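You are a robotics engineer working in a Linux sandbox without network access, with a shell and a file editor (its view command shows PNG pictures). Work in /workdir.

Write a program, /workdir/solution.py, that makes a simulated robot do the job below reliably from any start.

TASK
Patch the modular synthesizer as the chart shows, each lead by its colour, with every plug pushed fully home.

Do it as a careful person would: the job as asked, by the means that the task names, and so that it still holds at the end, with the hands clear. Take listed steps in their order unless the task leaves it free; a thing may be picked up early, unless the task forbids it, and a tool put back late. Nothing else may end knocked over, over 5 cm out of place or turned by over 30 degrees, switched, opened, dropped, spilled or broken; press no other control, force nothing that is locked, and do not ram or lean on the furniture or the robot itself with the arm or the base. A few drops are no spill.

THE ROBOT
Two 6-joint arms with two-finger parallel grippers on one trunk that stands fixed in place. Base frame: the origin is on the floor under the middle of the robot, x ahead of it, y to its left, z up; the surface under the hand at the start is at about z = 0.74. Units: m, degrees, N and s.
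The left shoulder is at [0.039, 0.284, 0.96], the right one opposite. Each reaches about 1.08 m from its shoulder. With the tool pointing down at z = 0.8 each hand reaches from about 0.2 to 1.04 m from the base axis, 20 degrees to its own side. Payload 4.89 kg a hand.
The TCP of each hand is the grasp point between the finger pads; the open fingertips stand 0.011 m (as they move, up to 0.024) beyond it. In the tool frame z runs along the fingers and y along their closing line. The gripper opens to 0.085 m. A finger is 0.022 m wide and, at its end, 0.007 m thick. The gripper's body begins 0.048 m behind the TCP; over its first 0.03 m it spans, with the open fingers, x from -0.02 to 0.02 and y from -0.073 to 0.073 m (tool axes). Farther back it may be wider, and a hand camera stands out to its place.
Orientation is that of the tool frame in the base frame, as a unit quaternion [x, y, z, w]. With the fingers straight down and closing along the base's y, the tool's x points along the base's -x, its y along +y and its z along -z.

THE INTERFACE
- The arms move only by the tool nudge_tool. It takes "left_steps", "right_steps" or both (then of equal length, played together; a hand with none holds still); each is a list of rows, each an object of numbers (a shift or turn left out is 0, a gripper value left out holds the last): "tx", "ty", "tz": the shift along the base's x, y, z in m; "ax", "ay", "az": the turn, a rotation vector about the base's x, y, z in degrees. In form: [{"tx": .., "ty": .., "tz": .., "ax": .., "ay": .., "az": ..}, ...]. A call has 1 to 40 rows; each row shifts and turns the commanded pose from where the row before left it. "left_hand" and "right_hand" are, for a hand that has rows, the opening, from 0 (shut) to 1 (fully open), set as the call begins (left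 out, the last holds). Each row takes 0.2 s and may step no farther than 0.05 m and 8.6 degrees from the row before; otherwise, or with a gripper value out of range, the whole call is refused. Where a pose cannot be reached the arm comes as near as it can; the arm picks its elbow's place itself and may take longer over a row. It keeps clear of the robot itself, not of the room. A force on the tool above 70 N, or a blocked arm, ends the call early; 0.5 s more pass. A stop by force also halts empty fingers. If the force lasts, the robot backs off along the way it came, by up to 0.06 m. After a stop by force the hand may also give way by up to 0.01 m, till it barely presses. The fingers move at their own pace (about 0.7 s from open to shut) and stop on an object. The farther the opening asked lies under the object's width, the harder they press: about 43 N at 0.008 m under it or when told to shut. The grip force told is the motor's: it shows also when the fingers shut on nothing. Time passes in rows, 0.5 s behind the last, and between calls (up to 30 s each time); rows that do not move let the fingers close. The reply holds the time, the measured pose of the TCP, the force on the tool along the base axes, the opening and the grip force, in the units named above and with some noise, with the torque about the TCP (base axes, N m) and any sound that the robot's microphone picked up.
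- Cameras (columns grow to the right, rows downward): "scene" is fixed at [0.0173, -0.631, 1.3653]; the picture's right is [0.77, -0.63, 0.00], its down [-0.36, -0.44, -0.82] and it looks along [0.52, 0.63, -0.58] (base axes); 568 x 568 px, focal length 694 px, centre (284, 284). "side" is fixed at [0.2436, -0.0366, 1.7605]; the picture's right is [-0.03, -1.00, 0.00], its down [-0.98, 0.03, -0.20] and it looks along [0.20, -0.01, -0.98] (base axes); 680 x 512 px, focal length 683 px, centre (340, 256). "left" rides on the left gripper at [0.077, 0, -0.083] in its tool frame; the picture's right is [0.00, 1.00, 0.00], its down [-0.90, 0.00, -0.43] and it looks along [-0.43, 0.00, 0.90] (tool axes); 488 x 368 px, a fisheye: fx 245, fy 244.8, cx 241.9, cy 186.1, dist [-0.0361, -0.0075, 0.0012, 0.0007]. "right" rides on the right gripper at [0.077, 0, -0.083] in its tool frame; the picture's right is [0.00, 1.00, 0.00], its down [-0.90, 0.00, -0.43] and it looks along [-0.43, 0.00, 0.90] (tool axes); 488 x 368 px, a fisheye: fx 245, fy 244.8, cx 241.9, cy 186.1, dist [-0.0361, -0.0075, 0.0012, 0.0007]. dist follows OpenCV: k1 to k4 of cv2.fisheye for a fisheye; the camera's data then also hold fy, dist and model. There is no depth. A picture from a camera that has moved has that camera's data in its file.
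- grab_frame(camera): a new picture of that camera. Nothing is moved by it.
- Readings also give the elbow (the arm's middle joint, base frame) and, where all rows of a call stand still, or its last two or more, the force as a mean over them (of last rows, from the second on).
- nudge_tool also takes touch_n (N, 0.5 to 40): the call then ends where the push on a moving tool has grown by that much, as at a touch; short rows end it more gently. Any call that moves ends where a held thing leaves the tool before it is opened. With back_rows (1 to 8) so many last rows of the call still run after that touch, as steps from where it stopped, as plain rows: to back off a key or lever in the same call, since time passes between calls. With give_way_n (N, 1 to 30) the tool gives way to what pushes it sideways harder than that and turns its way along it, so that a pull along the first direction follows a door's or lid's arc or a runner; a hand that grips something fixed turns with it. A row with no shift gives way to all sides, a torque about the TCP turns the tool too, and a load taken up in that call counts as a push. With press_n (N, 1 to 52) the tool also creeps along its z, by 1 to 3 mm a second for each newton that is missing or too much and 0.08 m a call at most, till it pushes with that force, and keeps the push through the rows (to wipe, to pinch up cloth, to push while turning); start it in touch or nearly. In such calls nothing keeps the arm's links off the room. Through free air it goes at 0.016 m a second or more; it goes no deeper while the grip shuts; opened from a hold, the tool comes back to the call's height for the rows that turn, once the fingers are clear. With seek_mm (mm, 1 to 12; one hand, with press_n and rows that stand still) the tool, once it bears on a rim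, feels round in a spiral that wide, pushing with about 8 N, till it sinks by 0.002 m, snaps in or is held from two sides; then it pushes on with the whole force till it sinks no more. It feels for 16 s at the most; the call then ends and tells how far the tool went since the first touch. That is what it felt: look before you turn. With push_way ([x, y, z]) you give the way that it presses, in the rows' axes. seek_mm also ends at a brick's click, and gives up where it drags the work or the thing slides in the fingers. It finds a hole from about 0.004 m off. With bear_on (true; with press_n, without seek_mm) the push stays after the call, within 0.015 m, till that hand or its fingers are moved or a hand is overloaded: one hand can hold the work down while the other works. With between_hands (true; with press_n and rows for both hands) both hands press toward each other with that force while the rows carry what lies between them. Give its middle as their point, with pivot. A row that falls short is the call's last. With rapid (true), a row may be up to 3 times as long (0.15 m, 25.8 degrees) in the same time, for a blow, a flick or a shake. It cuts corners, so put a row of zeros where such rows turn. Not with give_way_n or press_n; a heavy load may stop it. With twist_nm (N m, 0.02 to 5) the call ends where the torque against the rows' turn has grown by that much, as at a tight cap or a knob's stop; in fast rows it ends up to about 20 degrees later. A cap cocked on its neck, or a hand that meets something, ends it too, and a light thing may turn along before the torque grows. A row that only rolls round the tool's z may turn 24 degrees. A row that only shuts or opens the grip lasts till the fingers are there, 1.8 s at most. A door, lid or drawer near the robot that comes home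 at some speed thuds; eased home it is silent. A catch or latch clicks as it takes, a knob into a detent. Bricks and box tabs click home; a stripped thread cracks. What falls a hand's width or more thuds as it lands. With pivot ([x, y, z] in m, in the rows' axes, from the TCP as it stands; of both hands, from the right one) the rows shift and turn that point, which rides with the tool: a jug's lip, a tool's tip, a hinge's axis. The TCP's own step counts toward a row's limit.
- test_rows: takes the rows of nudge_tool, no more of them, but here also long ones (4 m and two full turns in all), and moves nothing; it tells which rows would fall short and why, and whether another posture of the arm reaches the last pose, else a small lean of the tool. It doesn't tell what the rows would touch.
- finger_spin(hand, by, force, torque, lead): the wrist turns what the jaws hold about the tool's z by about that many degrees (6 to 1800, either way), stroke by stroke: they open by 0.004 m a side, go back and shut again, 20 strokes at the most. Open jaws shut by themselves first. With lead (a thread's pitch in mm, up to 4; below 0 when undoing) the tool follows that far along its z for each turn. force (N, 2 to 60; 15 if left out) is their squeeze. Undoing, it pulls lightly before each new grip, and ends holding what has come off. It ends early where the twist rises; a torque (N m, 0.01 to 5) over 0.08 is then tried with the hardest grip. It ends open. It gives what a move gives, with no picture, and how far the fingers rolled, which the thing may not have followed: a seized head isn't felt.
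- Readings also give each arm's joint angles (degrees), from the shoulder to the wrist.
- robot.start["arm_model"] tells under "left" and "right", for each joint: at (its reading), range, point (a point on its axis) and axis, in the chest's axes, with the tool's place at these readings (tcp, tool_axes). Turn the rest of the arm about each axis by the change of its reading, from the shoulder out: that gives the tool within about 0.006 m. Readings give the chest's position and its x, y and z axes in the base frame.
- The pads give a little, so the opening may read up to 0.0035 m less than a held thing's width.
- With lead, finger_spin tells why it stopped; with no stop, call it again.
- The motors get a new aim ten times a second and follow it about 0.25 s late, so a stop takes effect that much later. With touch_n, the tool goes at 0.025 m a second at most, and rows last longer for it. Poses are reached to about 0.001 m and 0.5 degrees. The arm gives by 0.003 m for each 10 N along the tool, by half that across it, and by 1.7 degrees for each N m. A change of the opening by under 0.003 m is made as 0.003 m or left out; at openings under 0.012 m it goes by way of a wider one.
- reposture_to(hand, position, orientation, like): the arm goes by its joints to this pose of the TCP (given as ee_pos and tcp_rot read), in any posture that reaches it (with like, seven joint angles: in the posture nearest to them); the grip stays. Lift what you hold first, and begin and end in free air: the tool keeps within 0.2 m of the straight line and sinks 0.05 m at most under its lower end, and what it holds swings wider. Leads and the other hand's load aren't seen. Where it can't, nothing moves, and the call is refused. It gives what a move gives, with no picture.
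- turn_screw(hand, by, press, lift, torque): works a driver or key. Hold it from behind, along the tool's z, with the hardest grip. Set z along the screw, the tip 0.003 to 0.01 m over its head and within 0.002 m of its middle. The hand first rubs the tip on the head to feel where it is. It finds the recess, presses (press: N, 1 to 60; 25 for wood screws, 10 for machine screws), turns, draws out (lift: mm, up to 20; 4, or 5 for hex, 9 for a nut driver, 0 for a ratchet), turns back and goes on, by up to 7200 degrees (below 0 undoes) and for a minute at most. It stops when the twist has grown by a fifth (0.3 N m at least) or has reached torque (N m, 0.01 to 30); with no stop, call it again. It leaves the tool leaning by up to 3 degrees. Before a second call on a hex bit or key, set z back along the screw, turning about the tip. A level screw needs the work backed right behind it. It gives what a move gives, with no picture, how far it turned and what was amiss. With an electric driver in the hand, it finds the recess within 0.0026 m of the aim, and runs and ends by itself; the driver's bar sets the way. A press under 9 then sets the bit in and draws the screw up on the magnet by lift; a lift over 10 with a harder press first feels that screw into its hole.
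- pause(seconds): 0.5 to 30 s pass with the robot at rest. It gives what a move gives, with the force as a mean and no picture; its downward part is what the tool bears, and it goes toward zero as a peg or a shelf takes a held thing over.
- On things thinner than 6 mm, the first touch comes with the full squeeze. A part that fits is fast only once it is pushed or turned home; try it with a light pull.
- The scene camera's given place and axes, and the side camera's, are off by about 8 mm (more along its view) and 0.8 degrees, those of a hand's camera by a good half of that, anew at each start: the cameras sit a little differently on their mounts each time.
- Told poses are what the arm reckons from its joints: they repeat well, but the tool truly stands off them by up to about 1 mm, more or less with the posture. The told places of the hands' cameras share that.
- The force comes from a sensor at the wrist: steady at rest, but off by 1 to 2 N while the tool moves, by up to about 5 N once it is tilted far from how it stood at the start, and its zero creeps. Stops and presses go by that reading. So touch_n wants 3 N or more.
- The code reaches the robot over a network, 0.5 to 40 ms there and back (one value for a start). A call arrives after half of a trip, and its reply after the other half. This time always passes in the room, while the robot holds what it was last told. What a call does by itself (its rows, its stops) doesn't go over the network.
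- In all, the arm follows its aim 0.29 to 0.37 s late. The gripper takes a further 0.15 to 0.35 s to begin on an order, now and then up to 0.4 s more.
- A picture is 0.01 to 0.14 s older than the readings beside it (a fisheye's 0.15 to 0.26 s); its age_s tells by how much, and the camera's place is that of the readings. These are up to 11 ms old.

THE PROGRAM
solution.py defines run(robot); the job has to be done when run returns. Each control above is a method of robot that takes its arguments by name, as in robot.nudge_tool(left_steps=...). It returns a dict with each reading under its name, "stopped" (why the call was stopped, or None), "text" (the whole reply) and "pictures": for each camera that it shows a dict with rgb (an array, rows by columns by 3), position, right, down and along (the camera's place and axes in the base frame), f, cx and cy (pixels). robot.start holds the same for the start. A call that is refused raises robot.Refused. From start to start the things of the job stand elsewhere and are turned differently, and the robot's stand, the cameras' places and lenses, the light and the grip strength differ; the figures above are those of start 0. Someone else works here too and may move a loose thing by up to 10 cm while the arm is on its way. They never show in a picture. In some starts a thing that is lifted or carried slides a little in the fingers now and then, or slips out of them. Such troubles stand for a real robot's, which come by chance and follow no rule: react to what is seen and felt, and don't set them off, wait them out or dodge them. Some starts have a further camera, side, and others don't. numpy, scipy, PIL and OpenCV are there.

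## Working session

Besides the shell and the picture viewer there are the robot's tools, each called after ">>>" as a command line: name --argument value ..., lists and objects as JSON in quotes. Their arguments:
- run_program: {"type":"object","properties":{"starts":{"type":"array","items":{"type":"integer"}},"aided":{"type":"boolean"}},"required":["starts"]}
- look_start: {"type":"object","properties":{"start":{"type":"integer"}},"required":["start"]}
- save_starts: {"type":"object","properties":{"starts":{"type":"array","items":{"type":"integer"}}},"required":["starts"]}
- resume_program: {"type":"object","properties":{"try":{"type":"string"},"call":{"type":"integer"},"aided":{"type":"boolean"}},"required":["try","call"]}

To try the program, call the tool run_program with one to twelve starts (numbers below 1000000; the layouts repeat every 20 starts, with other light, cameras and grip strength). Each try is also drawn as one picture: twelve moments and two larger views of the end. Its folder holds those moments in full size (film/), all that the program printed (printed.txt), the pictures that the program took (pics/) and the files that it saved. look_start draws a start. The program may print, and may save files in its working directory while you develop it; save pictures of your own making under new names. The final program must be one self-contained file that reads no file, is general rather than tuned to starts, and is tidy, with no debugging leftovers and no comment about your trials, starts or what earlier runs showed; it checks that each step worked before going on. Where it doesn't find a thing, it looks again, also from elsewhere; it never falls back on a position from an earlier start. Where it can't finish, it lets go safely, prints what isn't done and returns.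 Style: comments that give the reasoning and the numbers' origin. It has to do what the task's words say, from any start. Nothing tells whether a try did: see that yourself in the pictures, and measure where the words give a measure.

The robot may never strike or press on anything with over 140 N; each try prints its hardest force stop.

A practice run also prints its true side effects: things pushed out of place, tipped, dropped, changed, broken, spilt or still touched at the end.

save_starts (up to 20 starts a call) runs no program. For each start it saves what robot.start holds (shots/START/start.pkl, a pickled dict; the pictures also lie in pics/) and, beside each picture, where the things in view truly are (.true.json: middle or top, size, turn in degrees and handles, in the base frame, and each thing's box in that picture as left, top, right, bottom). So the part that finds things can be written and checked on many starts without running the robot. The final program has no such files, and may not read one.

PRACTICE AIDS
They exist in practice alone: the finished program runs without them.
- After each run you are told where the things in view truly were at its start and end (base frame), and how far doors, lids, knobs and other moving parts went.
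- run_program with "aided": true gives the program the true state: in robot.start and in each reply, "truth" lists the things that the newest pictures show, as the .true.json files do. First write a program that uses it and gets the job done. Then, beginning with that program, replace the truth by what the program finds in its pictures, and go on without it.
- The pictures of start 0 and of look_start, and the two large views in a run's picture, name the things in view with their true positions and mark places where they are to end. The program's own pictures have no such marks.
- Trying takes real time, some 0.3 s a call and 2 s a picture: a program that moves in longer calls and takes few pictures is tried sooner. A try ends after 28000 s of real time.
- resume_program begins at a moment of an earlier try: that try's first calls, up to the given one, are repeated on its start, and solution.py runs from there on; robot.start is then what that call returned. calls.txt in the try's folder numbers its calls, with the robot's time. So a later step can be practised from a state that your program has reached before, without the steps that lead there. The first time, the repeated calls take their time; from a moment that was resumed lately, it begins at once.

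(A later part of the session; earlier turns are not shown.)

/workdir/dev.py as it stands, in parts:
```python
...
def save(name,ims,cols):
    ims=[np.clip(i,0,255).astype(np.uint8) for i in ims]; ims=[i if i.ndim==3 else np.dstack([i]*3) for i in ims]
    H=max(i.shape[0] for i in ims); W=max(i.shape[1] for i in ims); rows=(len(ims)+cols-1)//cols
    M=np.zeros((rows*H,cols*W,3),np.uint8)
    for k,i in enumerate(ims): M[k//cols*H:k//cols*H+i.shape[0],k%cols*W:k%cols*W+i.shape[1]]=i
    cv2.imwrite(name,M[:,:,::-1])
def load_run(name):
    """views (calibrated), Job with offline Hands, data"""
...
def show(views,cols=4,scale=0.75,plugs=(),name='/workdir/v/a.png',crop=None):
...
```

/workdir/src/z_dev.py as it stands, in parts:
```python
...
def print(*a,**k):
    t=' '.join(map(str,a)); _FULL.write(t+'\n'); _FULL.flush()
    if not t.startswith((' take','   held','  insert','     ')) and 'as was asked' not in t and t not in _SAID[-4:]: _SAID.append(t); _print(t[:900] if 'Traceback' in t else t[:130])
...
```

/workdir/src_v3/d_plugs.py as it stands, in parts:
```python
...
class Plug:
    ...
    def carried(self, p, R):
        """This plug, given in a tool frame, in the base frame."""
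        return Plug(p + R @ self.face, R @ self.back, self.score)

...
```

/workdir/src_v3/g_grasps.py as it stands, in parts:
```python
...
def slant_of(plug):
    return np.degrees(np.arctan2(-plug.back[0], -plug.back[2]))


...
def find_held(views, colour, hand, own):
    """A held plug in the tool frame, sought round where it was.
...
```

```bash
cd /workdir && cat src/c_boards.py src/e_room.py src/z_dev.py dev.py
```

```text
# ------------------------------------------------------- synthesizer and chart
# Both stand on the table, so each has a place (x, y, yaw). Their own frames have x to
# the back, y to the left and z up from the table. Sizes and colours were measured in
# rectified pictures; colours are relative to the table's grey.

MODULE_COLOURS = [(1.5, 1.5, 1.55), (0.45, 0.45, 0.45), (1.65, 1.6, 1.4), (0.65, 0.8, 1.0), (1.5, 1.5, 1.55)]
JACKS = [(module, row) for row in ("rear", "front") for module in range(5)]

MODULE_PITCH = 0.056
JACK_ROWS = {"rear": -0.0045, "front": -0.0445}
PANEL_HEIGHT, KNOB_HEIGHT = 0.0515, 0.064
SYNTH_HALF = np.array([0.067, 0.150])

CHART_LEAN = np.radians(28)
CHART_PITCH = 0.0775
CHART_ROWS = {"rear": 0.163, "front": 0.107}
CHART_HALF_WIDTH, CHART_LENGTH = 0.21, 0.30


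def to_base(place, local):
    """Points of a thing's own frame in the base frame; `place` may be a stack."""
    x, y, yaw = (np.asarray(place)[..., i, None] for i in range(3))
    c, s = np.cos(np.radians(yaw)), np.sin(np.radians(yaw))
    a, b, z = np.asarray(local, x.dtype).reshape(-1, 3).T
    points = np.stack(np.broadcast_arrays(x + c * a - s * b, y + s * a + c * b, TABLE_Z + z), -1)
    return points.reshape(np.shape(place)[:-1] + np.shape(local))


def to_own(place, points):
    return (points - [place[0], place[1], TABLE_Z]) @ turn(UP * np.radians(place[2]))


def on_panel(jack):
    return np.array([JACK_ROWS[jack[1]], (2 - jack[0]) * MODULE_PITCH, PANEL_HEIGHT])


def on_chart(left, up):
    return [up * np.sin(CHART_LEAN), left, up * np.cos(CHART_LEAN)]


def synth_pattern():
    """Points on the five modules, the wooden cheeks and the table round them, with their colours."""
    spots = []
    for back in (-0.052, -0.030, 0.008, 0.052):
        for module, colour in enumerate(MODULE_COLOURS):
            spots += [([back, (2 - module) * MODULE_PITCH + side, PANEL_HEIGHT], colour) for side in (-0.018, 0.018)]
        spots += [([back, side, PANEL_HEIGHT], (1.0, 0.66, 0.45)) for side in (-0.145, 0.145)]
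    for back in (-0.085, 0.085):
        spots += [([back, (2 - module) * MODULE_PITCH, PANEL_HEIGHT], (0.8, 0.8, 0.8)) for module in range(5)]
    return tuple(np.array(column) for column in zip(*spots))


def chart_pattern():
    """Points on the chart's drawing of the modules and on its white margin, with their colours."""
    spots = []
    for module, colour in enumerate(MODULE_COLOURS):
        middle = (2 - module) * CHART_PITCH
        for up in (0.087, 0.130, 0.190, 0.232):
            spots += [(on_chart(middle + side, up), colour) for side in (-0.031, 0.031)]
        for side in (-0.018, 0.018):
            spots.append((on_chart(middle + side, 0.213), (0.45, 0.45, 0.45)))      # a drawn knob
            spots += [(on_chart(middle + side, up), (1.6, 1.6, 1.6)) for up in (0.012, 0.072)]
    return tuple(np.array(column) for column in zip(*spots))


def tones(rgb):
    """Brightness and warmth, in a form in which a change of light only adds a constant."""
    log = np.log(rgb + 0.1)
    return np.stack([log.mean(-1), 1.5 * (log[..., 0] - log[..., 2])], -1).astype(np.float32)


def likeness(views, pattern, places):
    """Correlation of the pattern with the pictures at each place, weighted by what is in view."""
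    local, expected = pattern[0], tones(pattern[1])
    points = to_base(places.astype(np.float32), local)
    total, weight = 0.0, 0.3        # a glimpse of a corner must not score like a full view
    for view in views:
        if "tones" not in view.cache:
            view.cache["tones"] = np.dstack([tones(cv2.GaussianBlur(view.rgb, (0, 0), 1.0)), view.open_pixels()])
        seen = view.sample(view.cache["tones"], points)
        w = (seen[..., 2:] > 0.99).astype(np.float32)
        n = np.maximum(w.sum(1, keepdims=True), 1)
        a, b = (w * (t - (w * t).sum(1, keepdims=True) / n) for t in (seen[..., :2], expected))
        share = (n[:, 0, 0] / len(local)) ** 2
        total = total + share * (a * b).sum((1, 2)) / np.sqrt((a * a).sum((1, 2)) * (b * b).sum((1, 2)) + 1e-3)
        weight = weight + share
    return total / weight


def locate(views, pattern, middle, spread):
    """The best place for a pattern within `spread` of `middle`, and its score."""
    return search(lambda places: likeness(views, pattern, places), middle, spread, (0.012, 0.012, 8.0))


def fine_contrast(view):
    """Letters and edges without the shading behind them, between -1 and 1; zero on the robot."""
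    if "fine" not in view.cache:
        log = np.log(view.rgb.mean(-1) + 0.1)
        view.cache["fine"] = np.tanh(4 * (cv2.GaussianBlur(log, (0, 0), 0.8) - cv2.GaussianBlur(log, (0, 0), 3.0))) * view.open_pixels()
    return view.cache["fine"]


class Lettering:
    """The print on the bare panel, learnt from pictures. It still fixes the place when most jacks are filled."""

    def __init__(self, views, place):
        spots = np.stack(np.meshgrid(np.arange(-0.064, 0.012, 0.0015), np.arange(-0.138, 0.139, 0.0015), PANEL_HEIGHT), -1).reshape(-1, 3)
        shades = np.mean([view.sample(fine_contrast(view), to_base(place, spots)) for view in views], axis=0)
        # Half the spots are the darkest and half the lightest, so that plain darkness matches nothing.
        keep = np.argsort(shades)[np.r_[0:1200:3, -1200:0:3]]
        self.spots, self.shades = spots[keep], np.sign(shades[keep]).astype(np.float32)

    def locate(self, views, middle):
        """The best place within 2 cm and 4 degrees of `middle`, and its score."""
        def score(places):
            points = to_base(places.astype(np.float32), self.spots)
            return np.mean([view.sample(fine_contrast(view), points) @ self.shades for view in views], axis=0) / len(self.shades)

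        return search(score, middle, (0.02, 0.01, 4), (0.002, 0.002, 1.0))


RING_PIXEL = 0.00035


def ring_filters(radius=0.007, count=8):
    """An orthonormal set of zero-mean round patterns, and the disc that they cover."""
    n = int(radius / RING_PIXEL) + 1
    r = np.hypot(*np.mgrid[-n:n + 1, -n:n + 1]) * RING_PIXEL / radius
    window = np.sqrt(ramp(r, 1.0, 0.85))
    waves = np.linalg.qr(np.stack([(window * np.cos(np.pi * k * r)).ravel() for k in range(count)], 1))[0]
    return [(window * wave.reshape(r.shape)).astype(np.float32) for wave in waves.T], (window ** 2).astype(np.float32)


def find_rings(view, place, jacks, reach):
    """Pixels of these jacks' centres, sought within `reach` of where `place` puts them.

    A jack's metal ring is lighter or darker than its module and may flash in the light, so
    what is sought is only roundness: the share of the contrast that round patterns explain.
    """
    filters, disc = ring_filters()
    rim, n = len(disc) // 2, int(reach / RING_PIXEL)
    offsets = np.stack(np.mgrid[-n - rim:n + rim + 1, -n - rim:n + rim + 1], -1) * RING_PIXEL
    offsets = np.pad(offsets, ((0, 0), (0, 0), (0, 1)))
    grey, maps = view.rgb.mean(-1), {}
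    for jack in jacks:
        points = to_base(place, on_panel(jack) + offsets)
        if view.sample(view.open_pixels(), points[n:-n:4, n:-n:4]).min() < 0.5:
            continue
        patch = view.sample(grey, points)
        patch -= patch.mean()
        parts = [cv2.matchTemplate(patch, f, cv2.TM_CCORR) ** 2 for f in filters]
        contrast = cv2.matchTemplate(patch * patch, disc, cv2.TM_CCORR) - parts[0]
        maps[jack] = sum(parts[1:]) / (contrast + 0.001 * disc.sum())
    if not maps:
        return {}
    # All jacks are off by about the same shift; that keeps a printed "O" from passing for one.
    near = int(0.003 / RING_PIXEL)
    common = sum(ndimage.gaussian_filter(ndimage.maximum_filter(m, near), near / 2) for m in maps.values())
    i0, j0 = np.unravel_index(common.argmax(), common.shape)
    around = np.hypot(*(np.indices(common.shape) - np.array([i0, j0])[:, None, None])) < 1.5 * near
    found = {}
    for jack, m in maps.items():
        i, j = np.unravel_index((m * around).argmax(), m.shape)
        if m[i, j] > 0.5 and 0 < i < 2 * n and 0 < j < 2 * n and m[i, j] == m[i - 1:i + 2, j - 1:j + 2].max():
            shift = [k - n + (a - c) / (2 * (a - 2 * b + c) - 1e-9)
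                     for k, (a, b, c) in ((i, m[i - 1:i + 2, j]), (j, m[i, j - 1:j + 2]))]
            found[jack] = view.pixel(to_base(place, on_panel(jack) + np.append(shift, 0) * RING_PIXEL))
    return found


def fit_panel(views, place, jacks, reach, lenses=()):
    """Refine the synthesizer's place from its empty jacks' rings, and with it the given lenses' mounts.

    Returns the place and how many ring sightings agree with it.
    """
    sightings = [(view, rings) for view in views for rings in [find_rings(view, place, jacks, reach)] if rings]
    if not sightings:
        return place, 0
    local = [np.array([on_panel(jack) for jack in rings]) for _, rings in sightings]
    pixels = [np.array(list(rings.values())) for _, rings in sightings]
    # Unknowns are in units of their expected size: the mounts are off by about 0.5 degrees and
    # 5 mm, and the arm's reckoning by about half a millimetre in each single picture.
    place_unit, mount_unit = reach * np.array([0.5, 0.5, 200]), np.repeat([0.008, 0.005], 3)
    arm_unit = np.repeat([0.0008, 0.0004], 3)

    def unpack(x):
        blocks = x[3:].reshape(-1, 6)
        return place + x[:3] * place_unit, blocks[:len(lenses)] * mount_unit, blocks[len(lenses):] * arm_unit

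    def misses(x):
        where, mounts, wobbles = unpack(x)
        out = []
        for (view, _), points, uv, wobble in zip(sightings, local, pixels, wobbles):
            mount = mounts[lenses.index(view.lens)] if view.lens in lenses else view.lens.mount
            eye, axes = view.mounted(mount + wobble)
            out.append(view.lens.pixel((to_base(where, points) - eye) @ axes) - uv)
        return np.concatenate(out)

    def residuals(x):
        e = misses(x) / 0.2     # a ring's centre is found to about 0.2 pixels
        return np.concatenate([(e / (1 + (e * e).sum(1, keepdims=True) / 9) ** 0.25).ravel(), x])

    x = optimize.least_squares(residuals, np.zeros(3 + 6 * (len(lenses) + len(sightings))), max_nfev=25).x
    where, mounts, wobbles = unpack(x)
    agree = int((np.linalg.norm(misses(x), axis=1) < 1.0).sum())
    for lens, mount in zip(lenses, mounts):
        lens.mount = mount
    for (view, _), wobble in zip(sightings, wobbles):
        view.wobble = wobble
        view.refresh()
    return where, agree


# ------------------------------------------------------------ chart's reading

def read_chart(views, place):
    """{colour: its two jacks, left one first}, or None unless every drawn lead has two clear ends."""
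    ring = [(0.0055 * np.cos(a), 0.0055 * np.sin(a)) for a in np.arange(8) * np.pi / 4]     # dots are 8.5 mm in radius
    shifts = np.arange(-0.010, 0.0101, 0.002)
    local = np.array([[[on_chart((2 - module) * CHART_PITCH + a + left, CHART_ROWS[row] + b + up) for a, b in ring]
                       for module, row in JACKS] for left in shifts for up in shifts])
    points = to_base(place, local)
    filled, count = 0.0, 0.1
    for view in views:
        seen = view.sees(points)
        filled = filled + np.stack([(seen * (view.sample(coloured(view, c), points) > 0.5)).sum(-1) for c in LEAD_COLOURS], -1)
        count = count + seen.sum(-1, keepdims=True)
    shares = filled / count
    shares = shares[shares.max(-1).sum(-1).argmax()]
    # A drawn cord that only crosses a jack covers under a third of the ring, a dot most of it.
    if ((shares.max(-1) > 0.35) & (shares.max(-1) < 0.6)).any():
        return None
    ends = {c: sorted(jack for jack, share in zip(JACKS, column) if share >= 0.6) for c, column in zip(LEAD_COLOURS, shares.T)}
    patch = {colour: jacks for colour, jacks in ends.items() if jacks}
    return patch if patch and all(len(jacks) == 2 for jacks in patch.values()) else None


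# ------------------------------------------------------------------ obstacles

CELL = 0.01
GRID_ORIGIN = np.array([0.0, -0.85, TABLE_Z])
GRID_SHAPE = (120, 171, 40)
CHART_DEPTH = 0.193


def bare(view):
    """1 where a pixel shows bare table: wide, smooth and grey, which a pale label or cap is not."""
    if "bare" not in view.cache:
        _, saturation, value = cv2.split(cv2.cvtColor(cv2.GaussianBlur(view.rgb, (0, 0), 1.2), cv2.COLOR_RGB2HSV))
        slope = np.hypot(*np.gradient(np.log(value + 0.1)))
        smooth = (saturation < 0.13) & (value > 0.35) & (slope < 0.03) & (view.open_pixels() > 0)
        labels, _ = ndimage.label(ndimage.binary_opening(smooth, iterations=1))
        wide = (np.bincount(labels.ravel()) > 2500)[labels] & (labels > 0)
        view.cache["bare"] = ndimage.binary_dilation(wide).astype(np.float32)
    return view.cache["bare"]


def box_distance(points, lo, hi):
    outside = np.maximum(np.subtract(lo, points), np.subtract(points, hi))
    return np.linalg.norm(np.maximum(outside, 0), axis=-1) + np.minimum(outside.max(-1), 0)


class Room:
    """What stands on the table: the synthesizer and chart by their sizes, the rest as carved from views.

    A point is free if some view shows bare table behind it, and solid if every view that
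    should show table behind it shows something else.
    """

    def __init__(self, views, synth, chart):
        self.synth = synth
        cells = GRID_ORIGIN + CELL * np.stack(np.indices(GRID_SHAPE[:2] + (1,)), -1)[:, :, 0]
        covered = ~np.any([view.sample(bare(view), cells) > 0.9 for view in views], axis=0)
        # The table is convex, so what lies outside the hull of its bare part is floor.
        labels, _ = ndimage.label(~covered)
        largest = np.argwhere(labels == np.bincount(labels.ravel())[1:].argmax() + 1)
        table = cv2.fillConvexPoly(np.zeros(GRID_SHAPE[:2], np.uint8), cv2.convexHull(largest[:, ::-1].astype(np.int32)), 1)
        self.table = table = cv2.erode(table, np.ones((3, 3)))
        covered &= (table > 0) & (np.abs(to_own(synth, cells)[..., :2]) > SYNTH_HALF + 0.02).any(-1)

        levels = np.arange(1, 26) * CELL
        points, free, judged = cells[covered][:, None] + levels[:, None] * UP, False, False
        for view in views:
            behind = view.eye + (points - view.eye) * ((view.eye[2] - TABLE_Z) / np.maximum(view.eye[2] - points[..., 2:], 1e-3))
            on_table = ndimage.map_coordinates(table, np.moveaxis((behind - GRID_ORIGIN)[..., :2] / CELL, -1, 0), order=0) > 0
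            judged |= on_table & (view.sample(view.open_pixels(), points) > 0.9)
            free |= view.sample(bare(view), points) > 0.9
        solid = judged & ~free
        # A column ends at its first gap of 3 cm: a pale label may cut a shorter one into a bottle.
        unbroken = np.logical_and.accumulate(ndimage.maximum_filter1d(solid, 3, origin=-1), axis=1)
        heights = np.zeros(GRID_SHAPE[:2])
        heights[covered] = (levels * solid * unbroken).max(1)
        # Leads are left out by their lowness; the rest grows by a cell for what carving nibbled off.
        heights = ndimage.maximum_filter(np.where(heights < 0.035, -1.0, heights + CELL), 3)
        back, left, _ = np.moveaxis(to_own(chart, cells), -1, 0)
        under_chart = (np.abs(left) < CHART_HALF_WIDTH + CELL) & (back > -CELL) & (back < CHART_DEPTH)
        heights[under_chart] = np.minimum((back + CELL) / np.tan(CHART_LEAN), CHART_LENGTH * np.cos(CHART_LEAN))[under_chart]
        self.heights = heights
        self.distance = (ndimage.distance_transform_edt(np.arange(GRID_SHAPE[2]) * CELL > heights[..., None]) - 0.5) * CELL

    def clearance(self, spheres):
        """For each sphere, the gap to the nearest thing."""
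        centres = spheres[..., :3]
        own = to_own(self.synth, centres)
        gaps = [centres[..., 2] - TABLE_Z,
                box_distance(own, np.append(-SYNTH_HALF, 0), np.append(SYNTH_HALF, PANEL_HEIGHT)),
                box_distance(own, [0.02, -SYNTH_HALF[1], 0], np.append(SYNTH_HALF, KNOB_HEIGHT)),
                ndimage.map_coordinates(self.distance, np.moveaxis((centres - GRID_ORIGIN) / CELL, -1, 0), order=1, mode="nearest")]
        return np.minimum.reduce(gaps) - spheres[..., 3]


# ---- development wrapper (never part of the final program)
_SAID=[]; _print=print; _FULL=open('log.txt','w')
def print(*a,**k):
    t=' '.join(map(str,a)); _FULL.write(t+'\n'); _FULL.flush()
    if not t.startswith((' take','   held','  insert','     ')) and 'as was asked' not in t and t not in _SAID[-4:]: _SAID.append(t); _print(t[:900] if 'Traceback' in t else t[:130])
import pickle as _pickle, time as _time, traceback as _tb
_LOG=[]; _CALLS=[None]; _LAST=[None]; _TRUTH=[None]
_look=Hands.look
TESTS_COUNT=1
class _Spy:
    def __init__(s,robot): s._r=robot; s.n=0; s.tests=0
    def __getattr__(s,k):
        v=getattr(s._r,k)
        if not callable(v) or k=='Refused': return v
        def f(*a,**kw):
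            r=v(*a,**kw)
            if k=='test_rows':
                s.tests+=1; s.n+=TESTS_COUNT
                if TESTS_COUNT: _CALLS.append((k,kw,r))
                return r
            s.n+=1
            _CALLS.append((k,kw,{x:y for x,y in r.items() if x not in('pictures','truth')}))
            if k=='grab_frame': s.last=r; _TRUTH[0]=r.get('truth')
            elif r.get('stopped'): print('   [call %d stopped: %s]'%(s.n,r['stopped'].split(';')[0].replace('stopped in ','').replace('the force on the tool changed by as much','touch')))
            if k!='grab_frame':
                h=[l for l in r['text'].split('\n') if l.startswith('heard')]
                if h and 'snap' not in h[0]: print('   [call %d %s]'%(s.n,h))
            return r
        return f
def _look2(self,hand):
    v=_look(self,hand); _LAST[0]=v; v.index=len(_LOG); v.truth=_TRUTH[0]
    pic=dict(self.robot.last['pictures'][hand]); pic['rgb']=cv2.imencode('.png',pic['rgb'])[1]
    _LOG.append(dict(hand=hand,picture=pic,grippers=v.grippers,links=v.links,truth=_TRUTH[0],call=self.robot.n,held=dict((h,(q.face,q.back)) for h,q in self.held.items())))
    return v
Hands.look=_look2
def _err(plug,colour,view):
    if not getattr(view,'truth',None): return ''
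    c=plug.face+0.0105*plug.back
    T=[t for t in view.truth if t['name']==colour+' plug']
    if not T: return 'no truth'
    t=min(T,key=lambda t:np.linalg.norm(c-t['centre']))
    return 'err %s tilt %.0f/%s'%(((c-t['centre'])*1000).round(1),angle_between(plug.back,UP),t['tilt'])
def _wrap(cls,name,before=None,after=None):
    f=getattr(cls,name) if cls else globals()[name]
    def g(*a,**k):
        if before: before(*a,**k)
        r=f(*a,**k)
        if after: after(r,*a,**k)
        return r
    if cls: setattr(cls,name,g)
    else: globals()[name]=g
_wrap(Job,'take',before=lambda s,hand,colour,plug,options,*a: print(' take c%d v%d'%(s.hands.robot.n,len(_LOG)),colour,hand,plug.face.round(3),'%.2f'%plug.score,_err(plug,colour,_LAST[0]),len(options) and 'cost %.2f slant %.0f skew %.0f'%(options[0][0],slant_of(options[0][3]),angle_between(options[0][1][1]@options[0][3].back,plug.back))))
_wrap(None,'find_held',after=lambda r,views,colour,hand,own: print('   held v%d'%views[0].index,hand[0],(r.face*1000).round(1),'slant %.0f lat %.0f s %.2f'%(slant_of(r),np.degrees(r.back[1]),r.score),_err(r.carried(*views[0].grippers[hand][:2]),colour,views[-1])))
_OLD=[None]
_wrap(Job,'track_synth',before=lambda s,views:_OLD.__setitem__(0,s.synth),after=lambda r,s,views: (s.synth is _OLD[0] or (abs(s.synth-_OLD[0])>[.002,.002,1]).any()) and print('   MOVED' if s.synth is not _OLD[0] else '   LOST','v%d'%views[0].index,((s.synth-_OLD[0])*[1000,1000,1]).round(1)))
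_wrap(Job,'press',after=lambda r,s,hand,jack,rest: print('     %.1f mm'%(1000*(s.jack_top(jack)[2]-s.hands.held[hand].carried(*s.hands.pose(hand)).tip[2])),r))
_wrap(Job,'draw_aside',after=lambda r,s,hand,start: print('   ASIDE',(s.hands.pose(hand)[0]-start).round(2),s.hands.force(hand)))
_wrap(Job,'draw_up',after=lambda r,s,hand,rest,limit: print('     up' if r else '   CAUGHT','c%d'%s.hands.robot.n,s.hands.pose(hand)[0].round(2),(s.hands.force(hand)-rest).round(1)))
_wrap(None,'standing_proud',after=lambda r,views,colour,top: (print('     proud',colour,r),r>0.003 and print('   PROUD',colour,r,'v%d'%views[0].index)))
_wrap(Job,'insert',before=lambda s,hand,colour,jack: print('  insert c%d'%s.hands.robot.n,hand,jack,'yaw %.0f'%np.degrees(np.arctan2(-s.hands.pose(hand)[1][0,1],s.hands.pose(hand)[1][1,1]))))
_JOB=[]; _PATCH=[None]
_wrap(None,'read_chart',after=lambda r,*a:_PATCH.__setitem__(0,r))
def _arr(r,s,hand,goal):
    if not r:
        p,R=s.pose(hand); print('   [c%d short'%s.robot.n,[l[:200] for l in s.reading['text'].split('\n') if 'reach' in l],hand,'goal',goal[0].round(3),'z',goal[1][:,2].round(2),'off',((p-goal[0])*1000).round(),'%.1f deg'%np.degrees(Rotation.from_matrix(R@goal[1].T).magnitude()),'J',np.round(s.reading[hand+'_joint angles']),']')
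_wrap(Hands,'arrived',after=_arr)
_wrap(Job,'__init__',after=lambda r,s,*a:_JOB.append(s))
_SNAPS=[]
def _snap(s,*a):
    H=s.hands
    _SNAPS.append((H.robot.n,dict(job={k:__import__('copy').deepcopy(v.__dict__ if k=='lettering' else v) for k,v in s.__dict__.items() if k!='hands'},held={h:(q.face,q.back) for h,q in H.held.items()},heights=H.room.heights.astype(np.float16))))
_wrap(Job,'advance',before=_snap)
_run=run
class _Stop(BaseException): pass
def _stop(): raise _Stop
def run(robot):
    t0=_time.process_time(); spy=_Spy(robot)
    if '_RESUME' in globals(): _resume(spy)
    try: _run(spy)
    except _Stop: pass
    except Exception: print('Traceback',_tb.format_exc()[-400:])
    j=_JOB[-1]
    _T=[(t['centre'][0],t['centre'][1],t['yaw']) for e in _LOG for t in e['truth'] or [] if 'synth' in t['name']]
    if _T and _T[0]!=_T[-1]: print('synth moved',(np.subtract(_T[-1],_T[0])*[1000,1000,1]).round())
    print('seated',len(j.seated),'pecks',sum(1 for l in open('log.txt') if l.endswith(('mm False\n','mm True\n'))),'takes',sum(1 for l in open('log.txt') if l.startswith(' take')))
    print('calls',spy.n,'cpu %.0f'%(_time.process_time()-t0))
    _pickle.dump(dict(snaps=_SNAPS,start={k:(v if k!='pictures' else {h:dict(v[h],rgb=v[h]['rgb'].shape) for h in HANDS}) for k,v in spy.start.items()},patch=_PATCH[0],calls=_CALLS,log=_LOG,lenses={h:(L.mount,L.gain) for h,L in j.hands.lenses.items()},synth=j.synth,chart=j.chart),open('views.pkl','wb'))

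def _resume(spy):
    import base64,zlib
    d=_pickle.loads(zlib.decompress(base64.b64decode(_RESUME)))
    st=dict(d['start']); st['pictures']={h:dict(p,rgb=np.zeros(p['rgb'],np.uint8)) for h,p in st['pictures'].items()}
    st.update({k:v for k,v in spy._r.start.items() if k!='pictures'}); spy.start=st; spy.n=d['call']; _CALLS.extend([None]*d['call']); _PATCH[0]=d['patch']
    def set_up(s,attempt):
        H=s.hands; s.__dict__.update(d['snap']['job']); H.held={h:Plug(*x) for h,x in d['snap']['held'].items()}
        L=Lettering.__new__(Lettering); L.__dict__.update(s.lettering); s.lettering=L
        for h in HANDS: H.lenses[h].mount,H.lenses[h].gain=d['lenses'][h]
        r=H.room=Room.__new__(Room); r.synth=s.synth; r.heights=d['snap']['heights'].astype(float)
        r.distance=(ndimage.distance_transform_edt(np.arange(GRID_SHAPE[2])*CELL>r.heights[...,None])-0.5)*CELL
        s.mind_plugs(); return d['patch']
    Job.set_up=set_up
import pickle, glob, time, os, json
SRC=sorted(f for f in glob.glob('/workdir/src/*.py') if not os.path.basename(f).startswith(('dev','z_')))
exec(compile(''.join(open(f).read() for f in SRC),'src','exec'))
np.set_printoptions(precision=4,suppress=True,linewidth=160)
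def load_views(path,lenses=None):
    log=pickle.load(open(path,'rb')); lenses=lenses or {}
    vs=[]
    for e in log:
        L=lenses.setdefault(e['hand'],None) or Lens(e['picture']); lenses[e['hand']]=L
        v=View(e['hand'],e['picture'],L,e['grippers'],e['links']); v.truth=e.get('truth'); vs.append(v)
    return vs,lenses
def save(name,ims,cols):
    ims=[np.clip(i,0,255).astype(np.uint8) for i in ims]; ims=[i if i.ndim==3 else np.dstack([i]*3) for i in ims]
    H=max(i.shape[0] for i in ims); W=max(i.shape[1] for i in ims); rows=(len(ims)+cols-1)//cols
    M=np.zeros((rows*H,cols*W,3),np.uint8)
    for k,i in enumerate(ims): M[k//cols*H:k//cols*H+i.shape[0],k%cols*W:k%cols*W+i.shape[1]]=i
    cv2.imwrite(name,M[:,:,::-1])
def load_run(name):
    """views (calibrated), Job with offline Hands, data"""
    d=pickle.load(open(f'/workdir/runs/{name}/views.pkl','rb')); s=int(name.split('start')[1])%20
    class R: start=pickle.load(open(f'/workdir/shots/{s}/start.pkl','rb'))
    job=Job(R); job.synth,job.chart=d['synth'],d['chart']; lenses={}
    class LV(list):
        def __getitem__(self,k):
            if isinstance(k,slice): return [self[i] for i in range(*k.indices(len(self)))]
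            e=list.__getitem__(self,k)
            if isinstance(e,dict):
                pic=dict(e['picture']); pic['rgb']=cv2.imdecode(pic['rgb'],1)
                if e['hand'] not in lenses:
                    L=lenses[e['hand']]=Lens(pic); L.mount,L.gain=d['lenses'][e['hand']]
                v=View(e['hand'],pic,lenses[e['hand']],e['grippers'],e['links']); v.truth=e['truth']; v.call=e['call']; v.index=k%len(self)
                v.held={h:Plug(*x) for h,x in e['held'].items()}
                self[k]=v; return v
            return e
    job.calls=d.get('calls')
    return LV(d['log']),job
def put(job,view):
    for h,g in view.grippers.items():
        job.hands.reading[h+'_width']=g[2]; job.hands.reading[h+'_ee_pos']=g[0]; job.hands.reading[h+'_tcp_rot']=Rotation.from_matrix(g[1]).as_quat()
    job.hands.held=dict(view.held)
def show(views,cols=4,scale=0.75,plugs=(),name='/workdir/v/a.png',crop=None):
    ims=[]
    for v in views:
        im=np.clip(v.rgb*125,0,255).astype(np.uint8); off=np.zeros(2)
        if crop is not None:
            c=np.round(v.pixel(np.array(crop[0]))); im=cv2.getRectSubPix(im,(crop[1],)*2,tuple(map(float,c))); off=c-(crop[1]-1)/2
        im=cv2.resize(im,None,fx=scale,fy=scale,interpolation=cv2.INTER_AREA if scale<1 else cv2.INTER_CUBIC)
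        for q in plugs:
            ac,al,b=picture_axes(v,q.face,q.back)
            for P in [q.tip,q.face]+[q.face+s*q.back+k*r*ac for s,r in OUTLINE for k in (-1,1)]:
                cv2.circle(im,tuple(int(round(x)) for x in (v.pixel(P)-off+0.5)*scale-0.5),1,(0,255,255),-1)
        cv2.putText(im,'%d%s'%(v.index,v.hand[0]),(4,16),0,0.5,(255,255,0),1); ims.append(im)
    save(name,ims,cols)
def why(H,hand,pose,width):
    p,R=pose; j,l=H.arms[hand].solve(p[None],R[None])
    g=placed(gripper_spheres(width),p,R); t=placed(finger_points(width),p,R)
    a,b,c=H.room_for(g),H.room_for(np.nan_to_num(l[0])),H.room_for(t)
    print('joints',j[0].round(),'gripper %.4f #%d'%(a.min(),a.argmin()),g[a.argmin()],'links %.4f #%d'%(b.min(),b.argmin()),'tips %.4f'%c.min(),'all',H.margins({hand:(p[None],R[None])},width))
def err(plug,colour,view):
    c=plug.face+0.0105*plug.back
    T=[t for t in view.truth if t['name']==colour+' plug']
    if not T: return 'no truth'
    t=min(T,key=lambda t:np.linalg.norm(c-t['centre']))
    return 'err %s tilt %.0f/%s'%(((c-t['centre'])*1000).round(1),angle_between(plug.back,UP),t['tilt'])
```

```bash
cd /workdir && ls runs | tail -20; cat lg.py; echo; cat runs/034_start12/log.txt | cut -c1-170
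```

```text
024_start1
025_start1
026_start3
027_start3
028_start3
028_start6
029_start3
030_start10
030_start14
030_start4
030_start6
031_start6
032_start4
033_start3
034_start12
034_start13
034_start18
034_start3
034_start6
034_start8
"""lg.py RUN [from [to]]: compact log"""
import sys,re
L=open(f'/workdir/runs/{sys.argv[1]}/log.txt').read().split('\n'); out=[]
for l in L:
    m=re.match(r' +(-?[\d.]+) mm (True|False)',l)
    if m: out[-1]+=' '+m[1]+('!' if m[2]=='True' else '')
    elif out and l==out[-1]: continue
    elif not l.startswith(('  File','    ~','    try','    job','    raise','         ~')): out.append(re.sub(r' +',' ',l).replace('before err','b'))
a=int(sys.argv[2]) if len(sys.argv)>2 else 0; b=int(sys.argv[3]) if len(sys.argv)>3 else None
for k,l in list(enumerate(out))[a:b]: print(k,l[:200])

 take c89 v27 red left [0.441 0.263 0.746] 0.99 err [-0.3 -0.7  0. ] tilt 90/89 cost -0.90 slant 45 skew 0
     up c115 [0.47 0.25 1.16] [-0.1 -0.2  0.2]
 take c127 v30 red right [ 0.415 -0.011  0.939] 0.98 err [ 0.8  1.2 -0.7] tilt 7/3 cost -1.26 slant 45 skew 0
   held v31 l [ 7.8  0.1 34.1] slant 50 lat 0 s 0.66 err [-0.3 -0.8 -0. ] tilt 4/3
   held v31 r [10.1 -0.  27.9] slant 48 lat -0 s 0.56 err [-0.1 -0.2  0.2] tilt 3/4
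  insert c136 left (1, 'rear') yaw -19
     16.2 mm True
   held v33 r [ 9.8  0.1 28.7] slant 47 lat -0 s 0.60 err [ 1.1 -0.   0. ] tilt 1/1
  insert c158 right (3, 'rear') yaw 21
     13.8 mm True
 take c208 v44 blue left [ 0.358 -0.255  0.746] 0.99 err [-0.1 -0.8  0. ] tilt 90/90 cost -0.02 slant 53 skew 20
blue lead: no free way up for the left hand
blue lead: no free way up for the left hand
blue lead: no free way up for the left hand
blue lead: no free way up for the left hand
blue lead: no free way up for the left hand
blue lead: no free way up for the left hand
 take c260 v54 green right [ 0.41  -0.376  0.746] 0.61 err [ 15.1 -11.3   0. ] tilt 90/90 cost -0.55 slant 45 skew 20
     up c286 [ 0.39 -0.35  1.16] [-0.2 -0.1 -1.2]
 take c302 v58 green left [ 0.397 -0.016  0.862] 0.83 err [-0.5 -1.  -0.1] tilt 8/3 cost -1.26 slant 45 skew 0
   held v59 r [9.8 0.  2. ] slant 99 lat -1 s 0.58 err [-15.4  -6.4  -7.5] tilt 54/180
   held v59 l [10.3  0.8 27.8] slant 53 lat -2 s 0.49 err [-0.6 -0.1  0.5] tilt 8/9
 take c338 v65 green right [ 0.35  -0.017  0.96 ] 0.56 err [-0.8 -0.7 -0.1] tilt 33/34 cost -1.26 slant 45 skew 0
   held v66 l [10.5  0.2 27.8] slant 53 lat 0 s 0.46 err [-0.9 -0.3  0.4] tilt 1/1
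   held v66 r [10.2  0.1 28.6] slant 49 lat -0 s 0.55 err [-0.8 -1.   0.8] tilt 5/4
  insert c347 left (0, 'rear') yaw -19
     12.7 mm True
   MOVED v68 [-5.3 -0.   2.6]
   held v68 r [ 3.8 -0.4 32.3] slant 13 lat -1 s 0.66 err [ 0.4 -0.6  0.5] tilt 36/1
   [call 373 ['heard: pop']]
 take c391 v72 green right [0.314 0.099 1.007] 0.97 err [-19.4  76.6  33.6] tilt 52/37 cost -0.95 slant 45 skew 0
green lead: the green plug is no longer where it was
 take c406 v75 green right [0.335 0.019 0.953] 0.95 err [ 4.1  1.5 -5.8] tilt 38/39 cost -1.00 slant 45 skew 0
green lead: the green plug is no longer where it was
 take c421 v78 green right [0.331 0.016 0.954] 0.87 err [ 0.7 -0.9 -1. ] tilt 41/39 cost -0.95 slant 45 skew 0
green lead: the green plug is no longer where it was
 take c436 v81 green right [0.333 0.017 0.946] 0.95 err [ 0.8  1.5 -5.2] tilt 37/39 cost -0.95 slant 45 skew 0
green lead: the green plug is no longer where it was
 take c451 v84 green right [0.333 0.015 0.951] 0.89 err [ 0.7 -1.1 -0.5] tilt 39/39 cost -0.95 slant 45 skew 0
green lead: the green plug is no longer where it was
 take c466 v87 green right [0.338 0.019 0.947] 0.97 err [ 2.7  1.8 -3.2] tilt 43/39 cost -0.95 slant 45 skew 0
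green lead: the green plug is no longer where it was
 take c506 v97 orange right [ 0.356 -0.065  0.746] 0.99 err [ 0.5 -1.   0. ] tilt 90/90 cost -0.16 slant 53 skew 0
     up c532 [ 0.36 -0.09  1.16] [-0.4  0.2 -0.5]
 take c544 v100 orange left [0.41  0.015 0.941] 0.98 err [-0.7 -0.   1.1] tilt 4/1 cost -1.26 slant 45 skew 0
   held v101 r [ 9.6 -0.4 32.6] slant 53 lat 0 s 0.73 err [-0.2 -0.7 -0.2] tilt 8/9
   held v101 l [11.   0.1 30.4] slant 47 lat -0 s 0.61 err [-0.5 -0.1 -0.3] tilt 2/2
  insert c553 left (3, 'front') yaw -16
     13.4 mm True
   held v103 r [10.2 -0.1 32.4] slant 54 lat -1 s 0.63 err [-0.9  0.1  0.4] tilt 1/1
  insert c574 right (4, 'front') yaw -6
     17.3 mm True
 take c623 v114 yellow left [0.37  0.148 0.746] 0.90 err [-0.1 -0.3  0. ] tilt 90/90 cost -0.90 slant 45 skew 0
     up c650 [0.4  0.16 1.16] [-0.4 -0.1 -0.1]
 take c662 v117 yellow right [ 0.412 -0.01   0.94 ] 0.98 err [0.6 1.  0.5] tilt 0/3 cost -1.26 slant 45 skew 0
   held v118 l [ 8.8 -0.6 34.8] slant 47 lat 1 s 0.66 err [-1.1 -0.9  0.4] tilt 2/1
   held v118 r [11.8  0.2 28.2] slant 51 lat -1 s 0.62 err [-0.2 -0.7  0.8] tilt 6/5
  insert c671 left (0, 'front') yaw -16
     18.0 mm True
   held v120 r [11.5 -0.  28.3] slant 50 lat -0 s 0.66 err [ 0.  -0.8  0.7] tilt 1/1
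  insert c694 right (1, 'front') yaw 24
     13.3 mm True
     proud red 0.0007500000000000059
     proud red 0.0015000000000000065
     proud orange 0.0016250000000000066
     proud orange 0.000875000000000006
     proud yellow 0.0011250000000000062
     proud yellow 0.002000000000000007
 take c781 v143 blue right [ 0.353 -0.257  0.746] 0.99 err [-0.2 -0.1  0. ] tilt 90/90 cost -0.90 slant 45 skew 0
     up c807 [ 0.38 -0.26  1.16] [-0.1  0.2  0. ]
 take c819 v146 blue left [0.403 0.018 0.946] 0.88 err [-1.2 -0.8  1.4] tilt 3/3 cost -1.26 slant 45 skew 0
   held v147 r [21.3 -0.1  6. ] slant 87 lat -1 s 0.36 err [-17.3 -15.1   6.7] tilt 42/2
   held v147 l [12.1 -0.3 28.6] slant 53 lat 0 s 0.54 err [-1.  -0.8  0.5] tilt 8/4
 take c846 v151 blue right [ 0.368 -0.017  0.967] 0.98 err [ 1.  -0.5  0. ] tilt 51/51 cost -0.95 slant 45 skew 0
blue lead: no room for both hands over the panel
blue lead: no room for both hands over the panel
blue lead: no room for both hands over the panel
blue lead: no room for both hands over the panel
blue lead: no room for both hands over the panel
blue lead: no room for both hands over the panel
 take c894 v161 green left [0.316 0.    0.746] 0.59 err [14.1 -7.9  0. ] tilt 90/90 cost -0.89 slant 45 skew 0
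green lead: no free way to the green plug
 take c925 v170 green left [0.283 0.018 0.746] 0.99 err [-0.6 -0.4  0. ] tilt 90/90 cost 0.40 slant 115 skew 0
     up c951 [0.29 0.01 1.16] [-0.5  0.2 -0.2]
 take c963 v173 green right [ 0.382 -0.063  0.928] 0.98 err [ 0.1  0.4 -0.2] tilt 64/62 cost -0.90 slant 53 skew 0
   [call 969 ['heard: thud']]
     up c984 [ 0.38 -0.04  1.16] [-0.9 -0.4 -0.6]
 take c998 v177 green left [ 0.396 -0.028  0.952] 0.83 err [ 0.4 -1.2  0.8] tilt 36/30 cost -1.10 slant 45 skew 0
   held v178 l [12.3 -0.2 26.6] slant 53 lat -0 s 0.69 err [-0.5  0.1  0.5] tilt 7/6
  insert c1008 left (0, 'rear') yaw -76
     13.1 mm True
   held v180 r [ 8.7 -0.2 30. ] slant 49 lat -0 s 0.55 err [-0.  -0.9 -0.1] tilt 4/3
  insert c1027 right (2, 'front') yaw 24
     13.6 mm True
     proud red 0.0015000000000000065
     proud red 0.0017500000000000068
     proud orange 0.0017500000000000068
     proud orange 0.001000000000000006
     proud yellow 0.000875000000000006
     proud yellow 0.0018750000000000069
     proud green 0.0012500000000000063
     proud green 0.0016250000000000066
 take c1115 v203 blue right [ 0.342 -0.001  0.745] 0.99 err [-0.1 -0.3 -1.2] tilt 71/73 cost -1.26 slant 45 skew 0
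     up c1141 [ 0.33 -0.02  1.16] [-0.   0.2 -0.7]
 take c1153 v206 blue left [0.359 0.012 0.975] 0.87 err [-0.6  3.2  2. ] tilt 45/51 cost -0.66 slant 45 skew 0
blue lead: no room for both hands over the panel
blue lead: no room for both hands over the panel
blue lead: no room for both hands over the panel
blue lead: no room for both hands over the panel
blue lead: no room for both hands over the panel
blue lead: no room for both hands over the panel
     proud red 0.007500000000000012
   PROUD red 0.007500000000000012 v213
no free way to a plug in the panel
 take c1259 v231 blue right [0.344 0.063 0.746] 0.99 err [-0.3 -0.5  0. ] tilt 90/90 cost -0.90 slant 45 skew 0
     up c1285 [0.34 0.03 1.16] [-0.4  0.4 -0.6]
 take c1297 v234 blue left [0.369 0.018 0.97 ] 0.98 err [0.2 0.6 0.9] tilt 57/54 cost -0.62 slant 45 skew 0
blue lead: no room for both hands over the panel
blue lead: no room for both hands over the panel
blue lead: no room for both hands over the panel
blue lead: no room for both hands over the panel
blue lead: no room for both hands over the panel
blue lead: no room for both hands over the panel
     proud red 0.0071250000000000115
   PROUD red 0.0071250000000000115 v241
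no free way to a plug in the panel
Not done: these leads are not in: blue.
synth moved [-6.  0.  3.]
seated 8 pecks 9 takes 27
calls 1360 cpu 223
```

```bash
cd /workdir && cat runs/034_start18/log.txt | cut -c1-170; ls runs/034_start18
```

```text
 take c109 v29 red left [0.265 0.33  0.746] 0.99 err [0.3 0.1 0. ] tilt 90/90 cost -0.90 slant 45 skew 0
     up c135 [0.29 0.34 1.16] [0.1 0.2 0.4]
 take c147 v32 red right [ 0.406 -0.006  0.942] 0.98 err [ 1.  -0.   0.2] tilt 4/3 cost -1.26 slant 45 skew 0
   held v33 l [ 6.   0.1 35.7] slant 45 lat -1 s 0.63 err [ 0.1 -0.2 -0.6] tilt 1/1
   held v33 r [12.1 -0.4 29.9] slant 47 lat 1 s 0.61 err [-0.1 -0.9  0.2] tilt 2/1
  insert c156 left (1, 'rear') yaw -13
     13.4 mm True
   held v35 r [12.   0.4 29.3] slant 47 lat -0 s 0.60 err [-1.1  0.5 -0.2] tilt 1/0
  insert c176 right (3, 'rear') yaw 12
     14.8 mm True
 take c224 v46 blue right [ 0.346 -0.164  0.746] 0.99 err [1.3 0.4 0. ] tilt 90/90 cost 0.10 slant 90 skew 0
     up c250 [ 0.36 -0.17  1.16] [-0.4 -0.4  0. ]
 take c262 v49 blue left [0.396 0.033 0.929] 0.87 err [-0.5 -1.8  0.5] tilt 6/3 cost -1.17 slant 45 skew 0
 take c285 v52 blue right [ 0.381 -0.021  0.949] 0.98 err [ 0.9 -0.2 -0.1] tilt 26/27 cost -1.26 slant 45 skew 0
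   held v53 l [11.1  0.  29. ] slant 49 lat 1 s 0.58 err [0.3 0.1 0.1] tilt 4/4
   held v53 r [12.3  0.5 27.9] slant 47 lat -1 s 0.56 err [-1.3 -0.1  0.2] tilt 3/1
  insert c294 left (2, 'rear') yaw -28
     13.2 mm True
   held v55 r [10.7 -0.1 30. ] slant 43 lat 0 s 0.49 err [ 1.6 -0.2 -1. ] tilt 5/2
  insert c314 right (4, 'rear') yaw 12
     0.1 mm False
   held v57 r [12.9  0.5 27.7] slant 48 lat -1 s 0.49 err [-1.2  0.4 -0.8] tilt 5/3
  insert c324 right (4, 'rear') yaw 12
     14.2 mm True
 take c371 v68 green right [ 0.333 -0.232  0.746] 0.99 err [1.5 0.1 0. ] tilt 90/90 cost 0.25 slant 90 skew 0
     up c397 [ 0.35 -0.24  1.16] [-0.4  0.1 -0.4]
 take c417 v73 green left [0.402 0.03  0.918] 0.66 err [0.4 0.3 1.4] tilt 4/4 cost -1.19 slant 45 skew 0
 take c440 v76 green right [ 0.366 -0.016  0.955] 0.98 err [ 1.1  0.6 -0.2] tilt 21/22 cost -1.26 slant 45 skew 0
   held v77 l [10.7 -0.2 32.4] slant 48 lat 1 s 0.55 err [ 1.5  0.5 -0.8] tilt 3/1
   held v77 r [12.7 -0.1 29.1] slant 46 lat 0 s 0.53 err [ 0.4 -0.5  0.2] tilt 1/1
  insert c449 left (0, 'rear') yaw 1
     9.5 mm False
   held v79 l [10.4  0.2 31.1] slant 45 lat 1 s 0.52 err [0.3 0.7 0.2] tilt 4/2
   held v79 r [12.7  0.1 29.2] slant 46 lat 0 s 0.56 err [-0.1 -0.2 -0.1] tilt 1/2
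  insert c466 left (0, 'rear') yaw 2
     13.3 mm True
   held v81 r [12.3 -0.1 28.7] slant 46 lat 1 s 0.53 err [ 0.1 -0.7  0.3] tilt 1/1
  insert c486 right (2, 'front') yaw 12
     13.2 mm True
 take c533 v92 orange left [0.274 0.016 0.746] 0.99 err [ 0.6 -0.4  0. ] tilt 90/90 cost -0.53 slant 53 skew 10
     up c559 [ 0.29 -0.01  1.16] [-0.3 -0.4  0. ]
 take c571 v95 orange right [ 0.384 -0.039  0.941] 0.98 err [-0.1  0.2  0.3] tilt 16/15 cost -1.07 slant 45 skew 0
   held v96 l [ 9.6 -0.4 34.2] slant 54 lat 1 s 0.73 err [-0.3  0.6 -0.2] tilt 2/2
   held v96 r [11.5  0.3 29.9] slant 46 lat -0 s 0.63 err [-0.  -0.4 -0.3] tilt 1/1
  insert c580 left (3, 'front') yaw -28
     14.8 mm True
   held v98 r [26.4 -0.4 -4.3] slant 107 lat 2 s 0.54 err [-25.1  -5.9   7.4] tilt 62/1
orange lead: no free way to a plug in the panel
orange lead: no free way to a plug in the panel
orange lead: no free way to a plug in the panel
orange lead: no free way to a plug in the panel
orange lead: no free way to a plug in the panel
orange lead: no free way to a plug in the panel
 take c641 v109 yellow left [0.281 0.271 0.746] 0.99 err [0.3 0.1 0. ] tilt 90/90 cost -0.73 slant 45 skew 10
   CAUGHT c653 [0.31 0.27 0.88] [ 3.7 -0.7 -2.2]
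   ASIDE [0.03 0.18 0.09] [-2.35  0.15 -0.82]
     up c673 [0.34 0.45 1.16] [0.7 0.3 0.3]
yellow lead: saw no yellow plug hanging
 take c721 v117 yellow right [0.362 0.009 0.896] 0.98 err [ 28.7   9.  -37.8] tilt 5/7 cost -1.24 slant 45 skew 0
yellow lead: the yellow plug is no longer where it was
 take c736 v120 yellow right [0.361 0.008 0.899] 0.98 err [ 28.    8.8 -34.6] tilt 5/7 cost -1.19 slant 45 skew 0
yellow lead: the yellow plug is no longer where it was
 take c751 v123 yellow right [ 0.364 -0.02   0.932] 0.98 err [-0.5  0.1  0.6] tilt 8/8 cost -1.10 slant 45 skew 0
   held v124 l [ 9.3  0.2 32.5] slant 55 lat 0 s 0.89 err [ 0.1 -0.1 -0. ] tilt 11/10
   held v124 r [12.  -0.5 29.6] slant 50 lat 0 s 0.64 err [-0.8 -0.4 -0.9] tilt 5/0
  insert c760 left (0, 'front') yaw -74
     11.6 mm True
   held v126 r [11.8  0.2 29.3] slant 48 lat 0 s 0.66 err [-1.4  0.1 -0.4] tilt 1/4
  insert c778 right (1, 'front') yaw 12
     0.2 mm False
   held v128 r [11.1  0.3 30.9] slant 44 lat 0 s 0.64 err [-0.2  0.3 -0.6] tilt 4/3
  insert c788 right (1, 'front') yaw 12
     14.1 mm True
     proud red -0.000249999999999995
     proud red 0.0013750000000000064
     proud blue 0.001000000000000006
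     proud blue 0.001000000000000006
     proud green 0.0007500000000000059
     proud green 0.0012500000000000063
     proud orange 0.0016250000000000066
     proud yellow 0.0007500000000000059
     proud yellow -0.0014999999999999961
   [call 852 ['heard: pop']]
     up c871 [0.37 0.01 1.16] [-0.4 -0.2  0.3]
 take c881 v144 orange right [0.355 0.008 0.947] 0.98 err [ 0.4  0.7 -1.2] tilt 35/35 cost -1.26 slant 45 skew 0
   held v145 l [11.5 -0.  32.4] slant 48 lat 0 s 0.65 err [ 0.3 -0.6 -0.6] tilt 3/1
   held v145 r [12.7  0.2 26.4] slant 82 lat -0 s 0.74 err [ 3.1  0.7 -2.2] tilt 37/1
 take c916 v151 orange right [ 0.346 -0.003  0.938] 0.60 err [-0.5  0.5  0.3] tilt 26/26 cost -1.10 slant 45 skew 0
   held v152 l [11.6 -0.3 31.9] slant 48 lat 0 s 0.64 err [ 0.1 -0.3  0.2] tilt 1/1
   held v152 r [12.4  0.3 29.4] slant 46 lat 0 s 0.67 err [-1.4 -0.2  0. ] tilt 1/1
  insert c925 left (3, 'front') yaw -28
     14.8 mm True
   held v154 r [12.4 -0.2 29.5] slant 47 lat 1 s 0.87 err [ 0.1 -0.8  0.4] tilt 2/2
  insert c946 right (4, 'front') yaw 87
     11.7 mm True
     proud red -0.000249999999999995
     proud red 0.0017500000000000068
     proud blue 0.0015000000000000065
     proud blue 0.0012500000000000063
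     proud green 0.001000000000000006
     proud green 0.0015000000000000065
     proud yellow 0.001000000000000006
     proud yellow -0.0014999999999999961
     proud orange 0.0018750000000000069
     proud orange 0.001000000000000006
Done: every lead is patched as the chart shows and was seen to be home.
seated 10 pecks 14 takes 16
calls 1005 cpu 140
calls.txt
film
film.png
log.txt
pics
printed.txt
solution.py
views.pkl
```

```bash
cd /workdir && cat > t12.py <<'E'
exec(open('dev.py').read())
ims=[]
for run,k,hand,colour in (('034_start18',98,'right','orange'),('034_start18',145,'right','orange'),('034_start12',147,'right','blue'),('034_start12',68,'right','green')):
    vs,job=load_run(run)
    views=vs[k:k+2]
    own=views[0].held[hand]
    r=find_held(views,colour,hand,own)
    p,R=views[0].grippers[hand][:2]
    show(views,2,3.0,plugs=[r.carried(p,R)],crop=(own.carried(p,R).middle,130),name='/workdir/v/t.png')
    ims.append(cv2.imread('/workdir/v/t.png')[:,:,::-1])
    print(run,k,slant_of(own),slant_of(r),r.score)
save('/workdir/v/a.png',ims,2)
E
python3 t12.py
```

```text
034_start18 98 45.572957795130826 107.45239966925975 0.5456640825785705
034_start18 145 45.0 81.9557777859381 0.7441028913621442
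034_start12 147 45.0 87.68535573724634 0.35762302838553583
034_start12 68 49.29718346348117 13.057602921456608 0.6648393175921965
```

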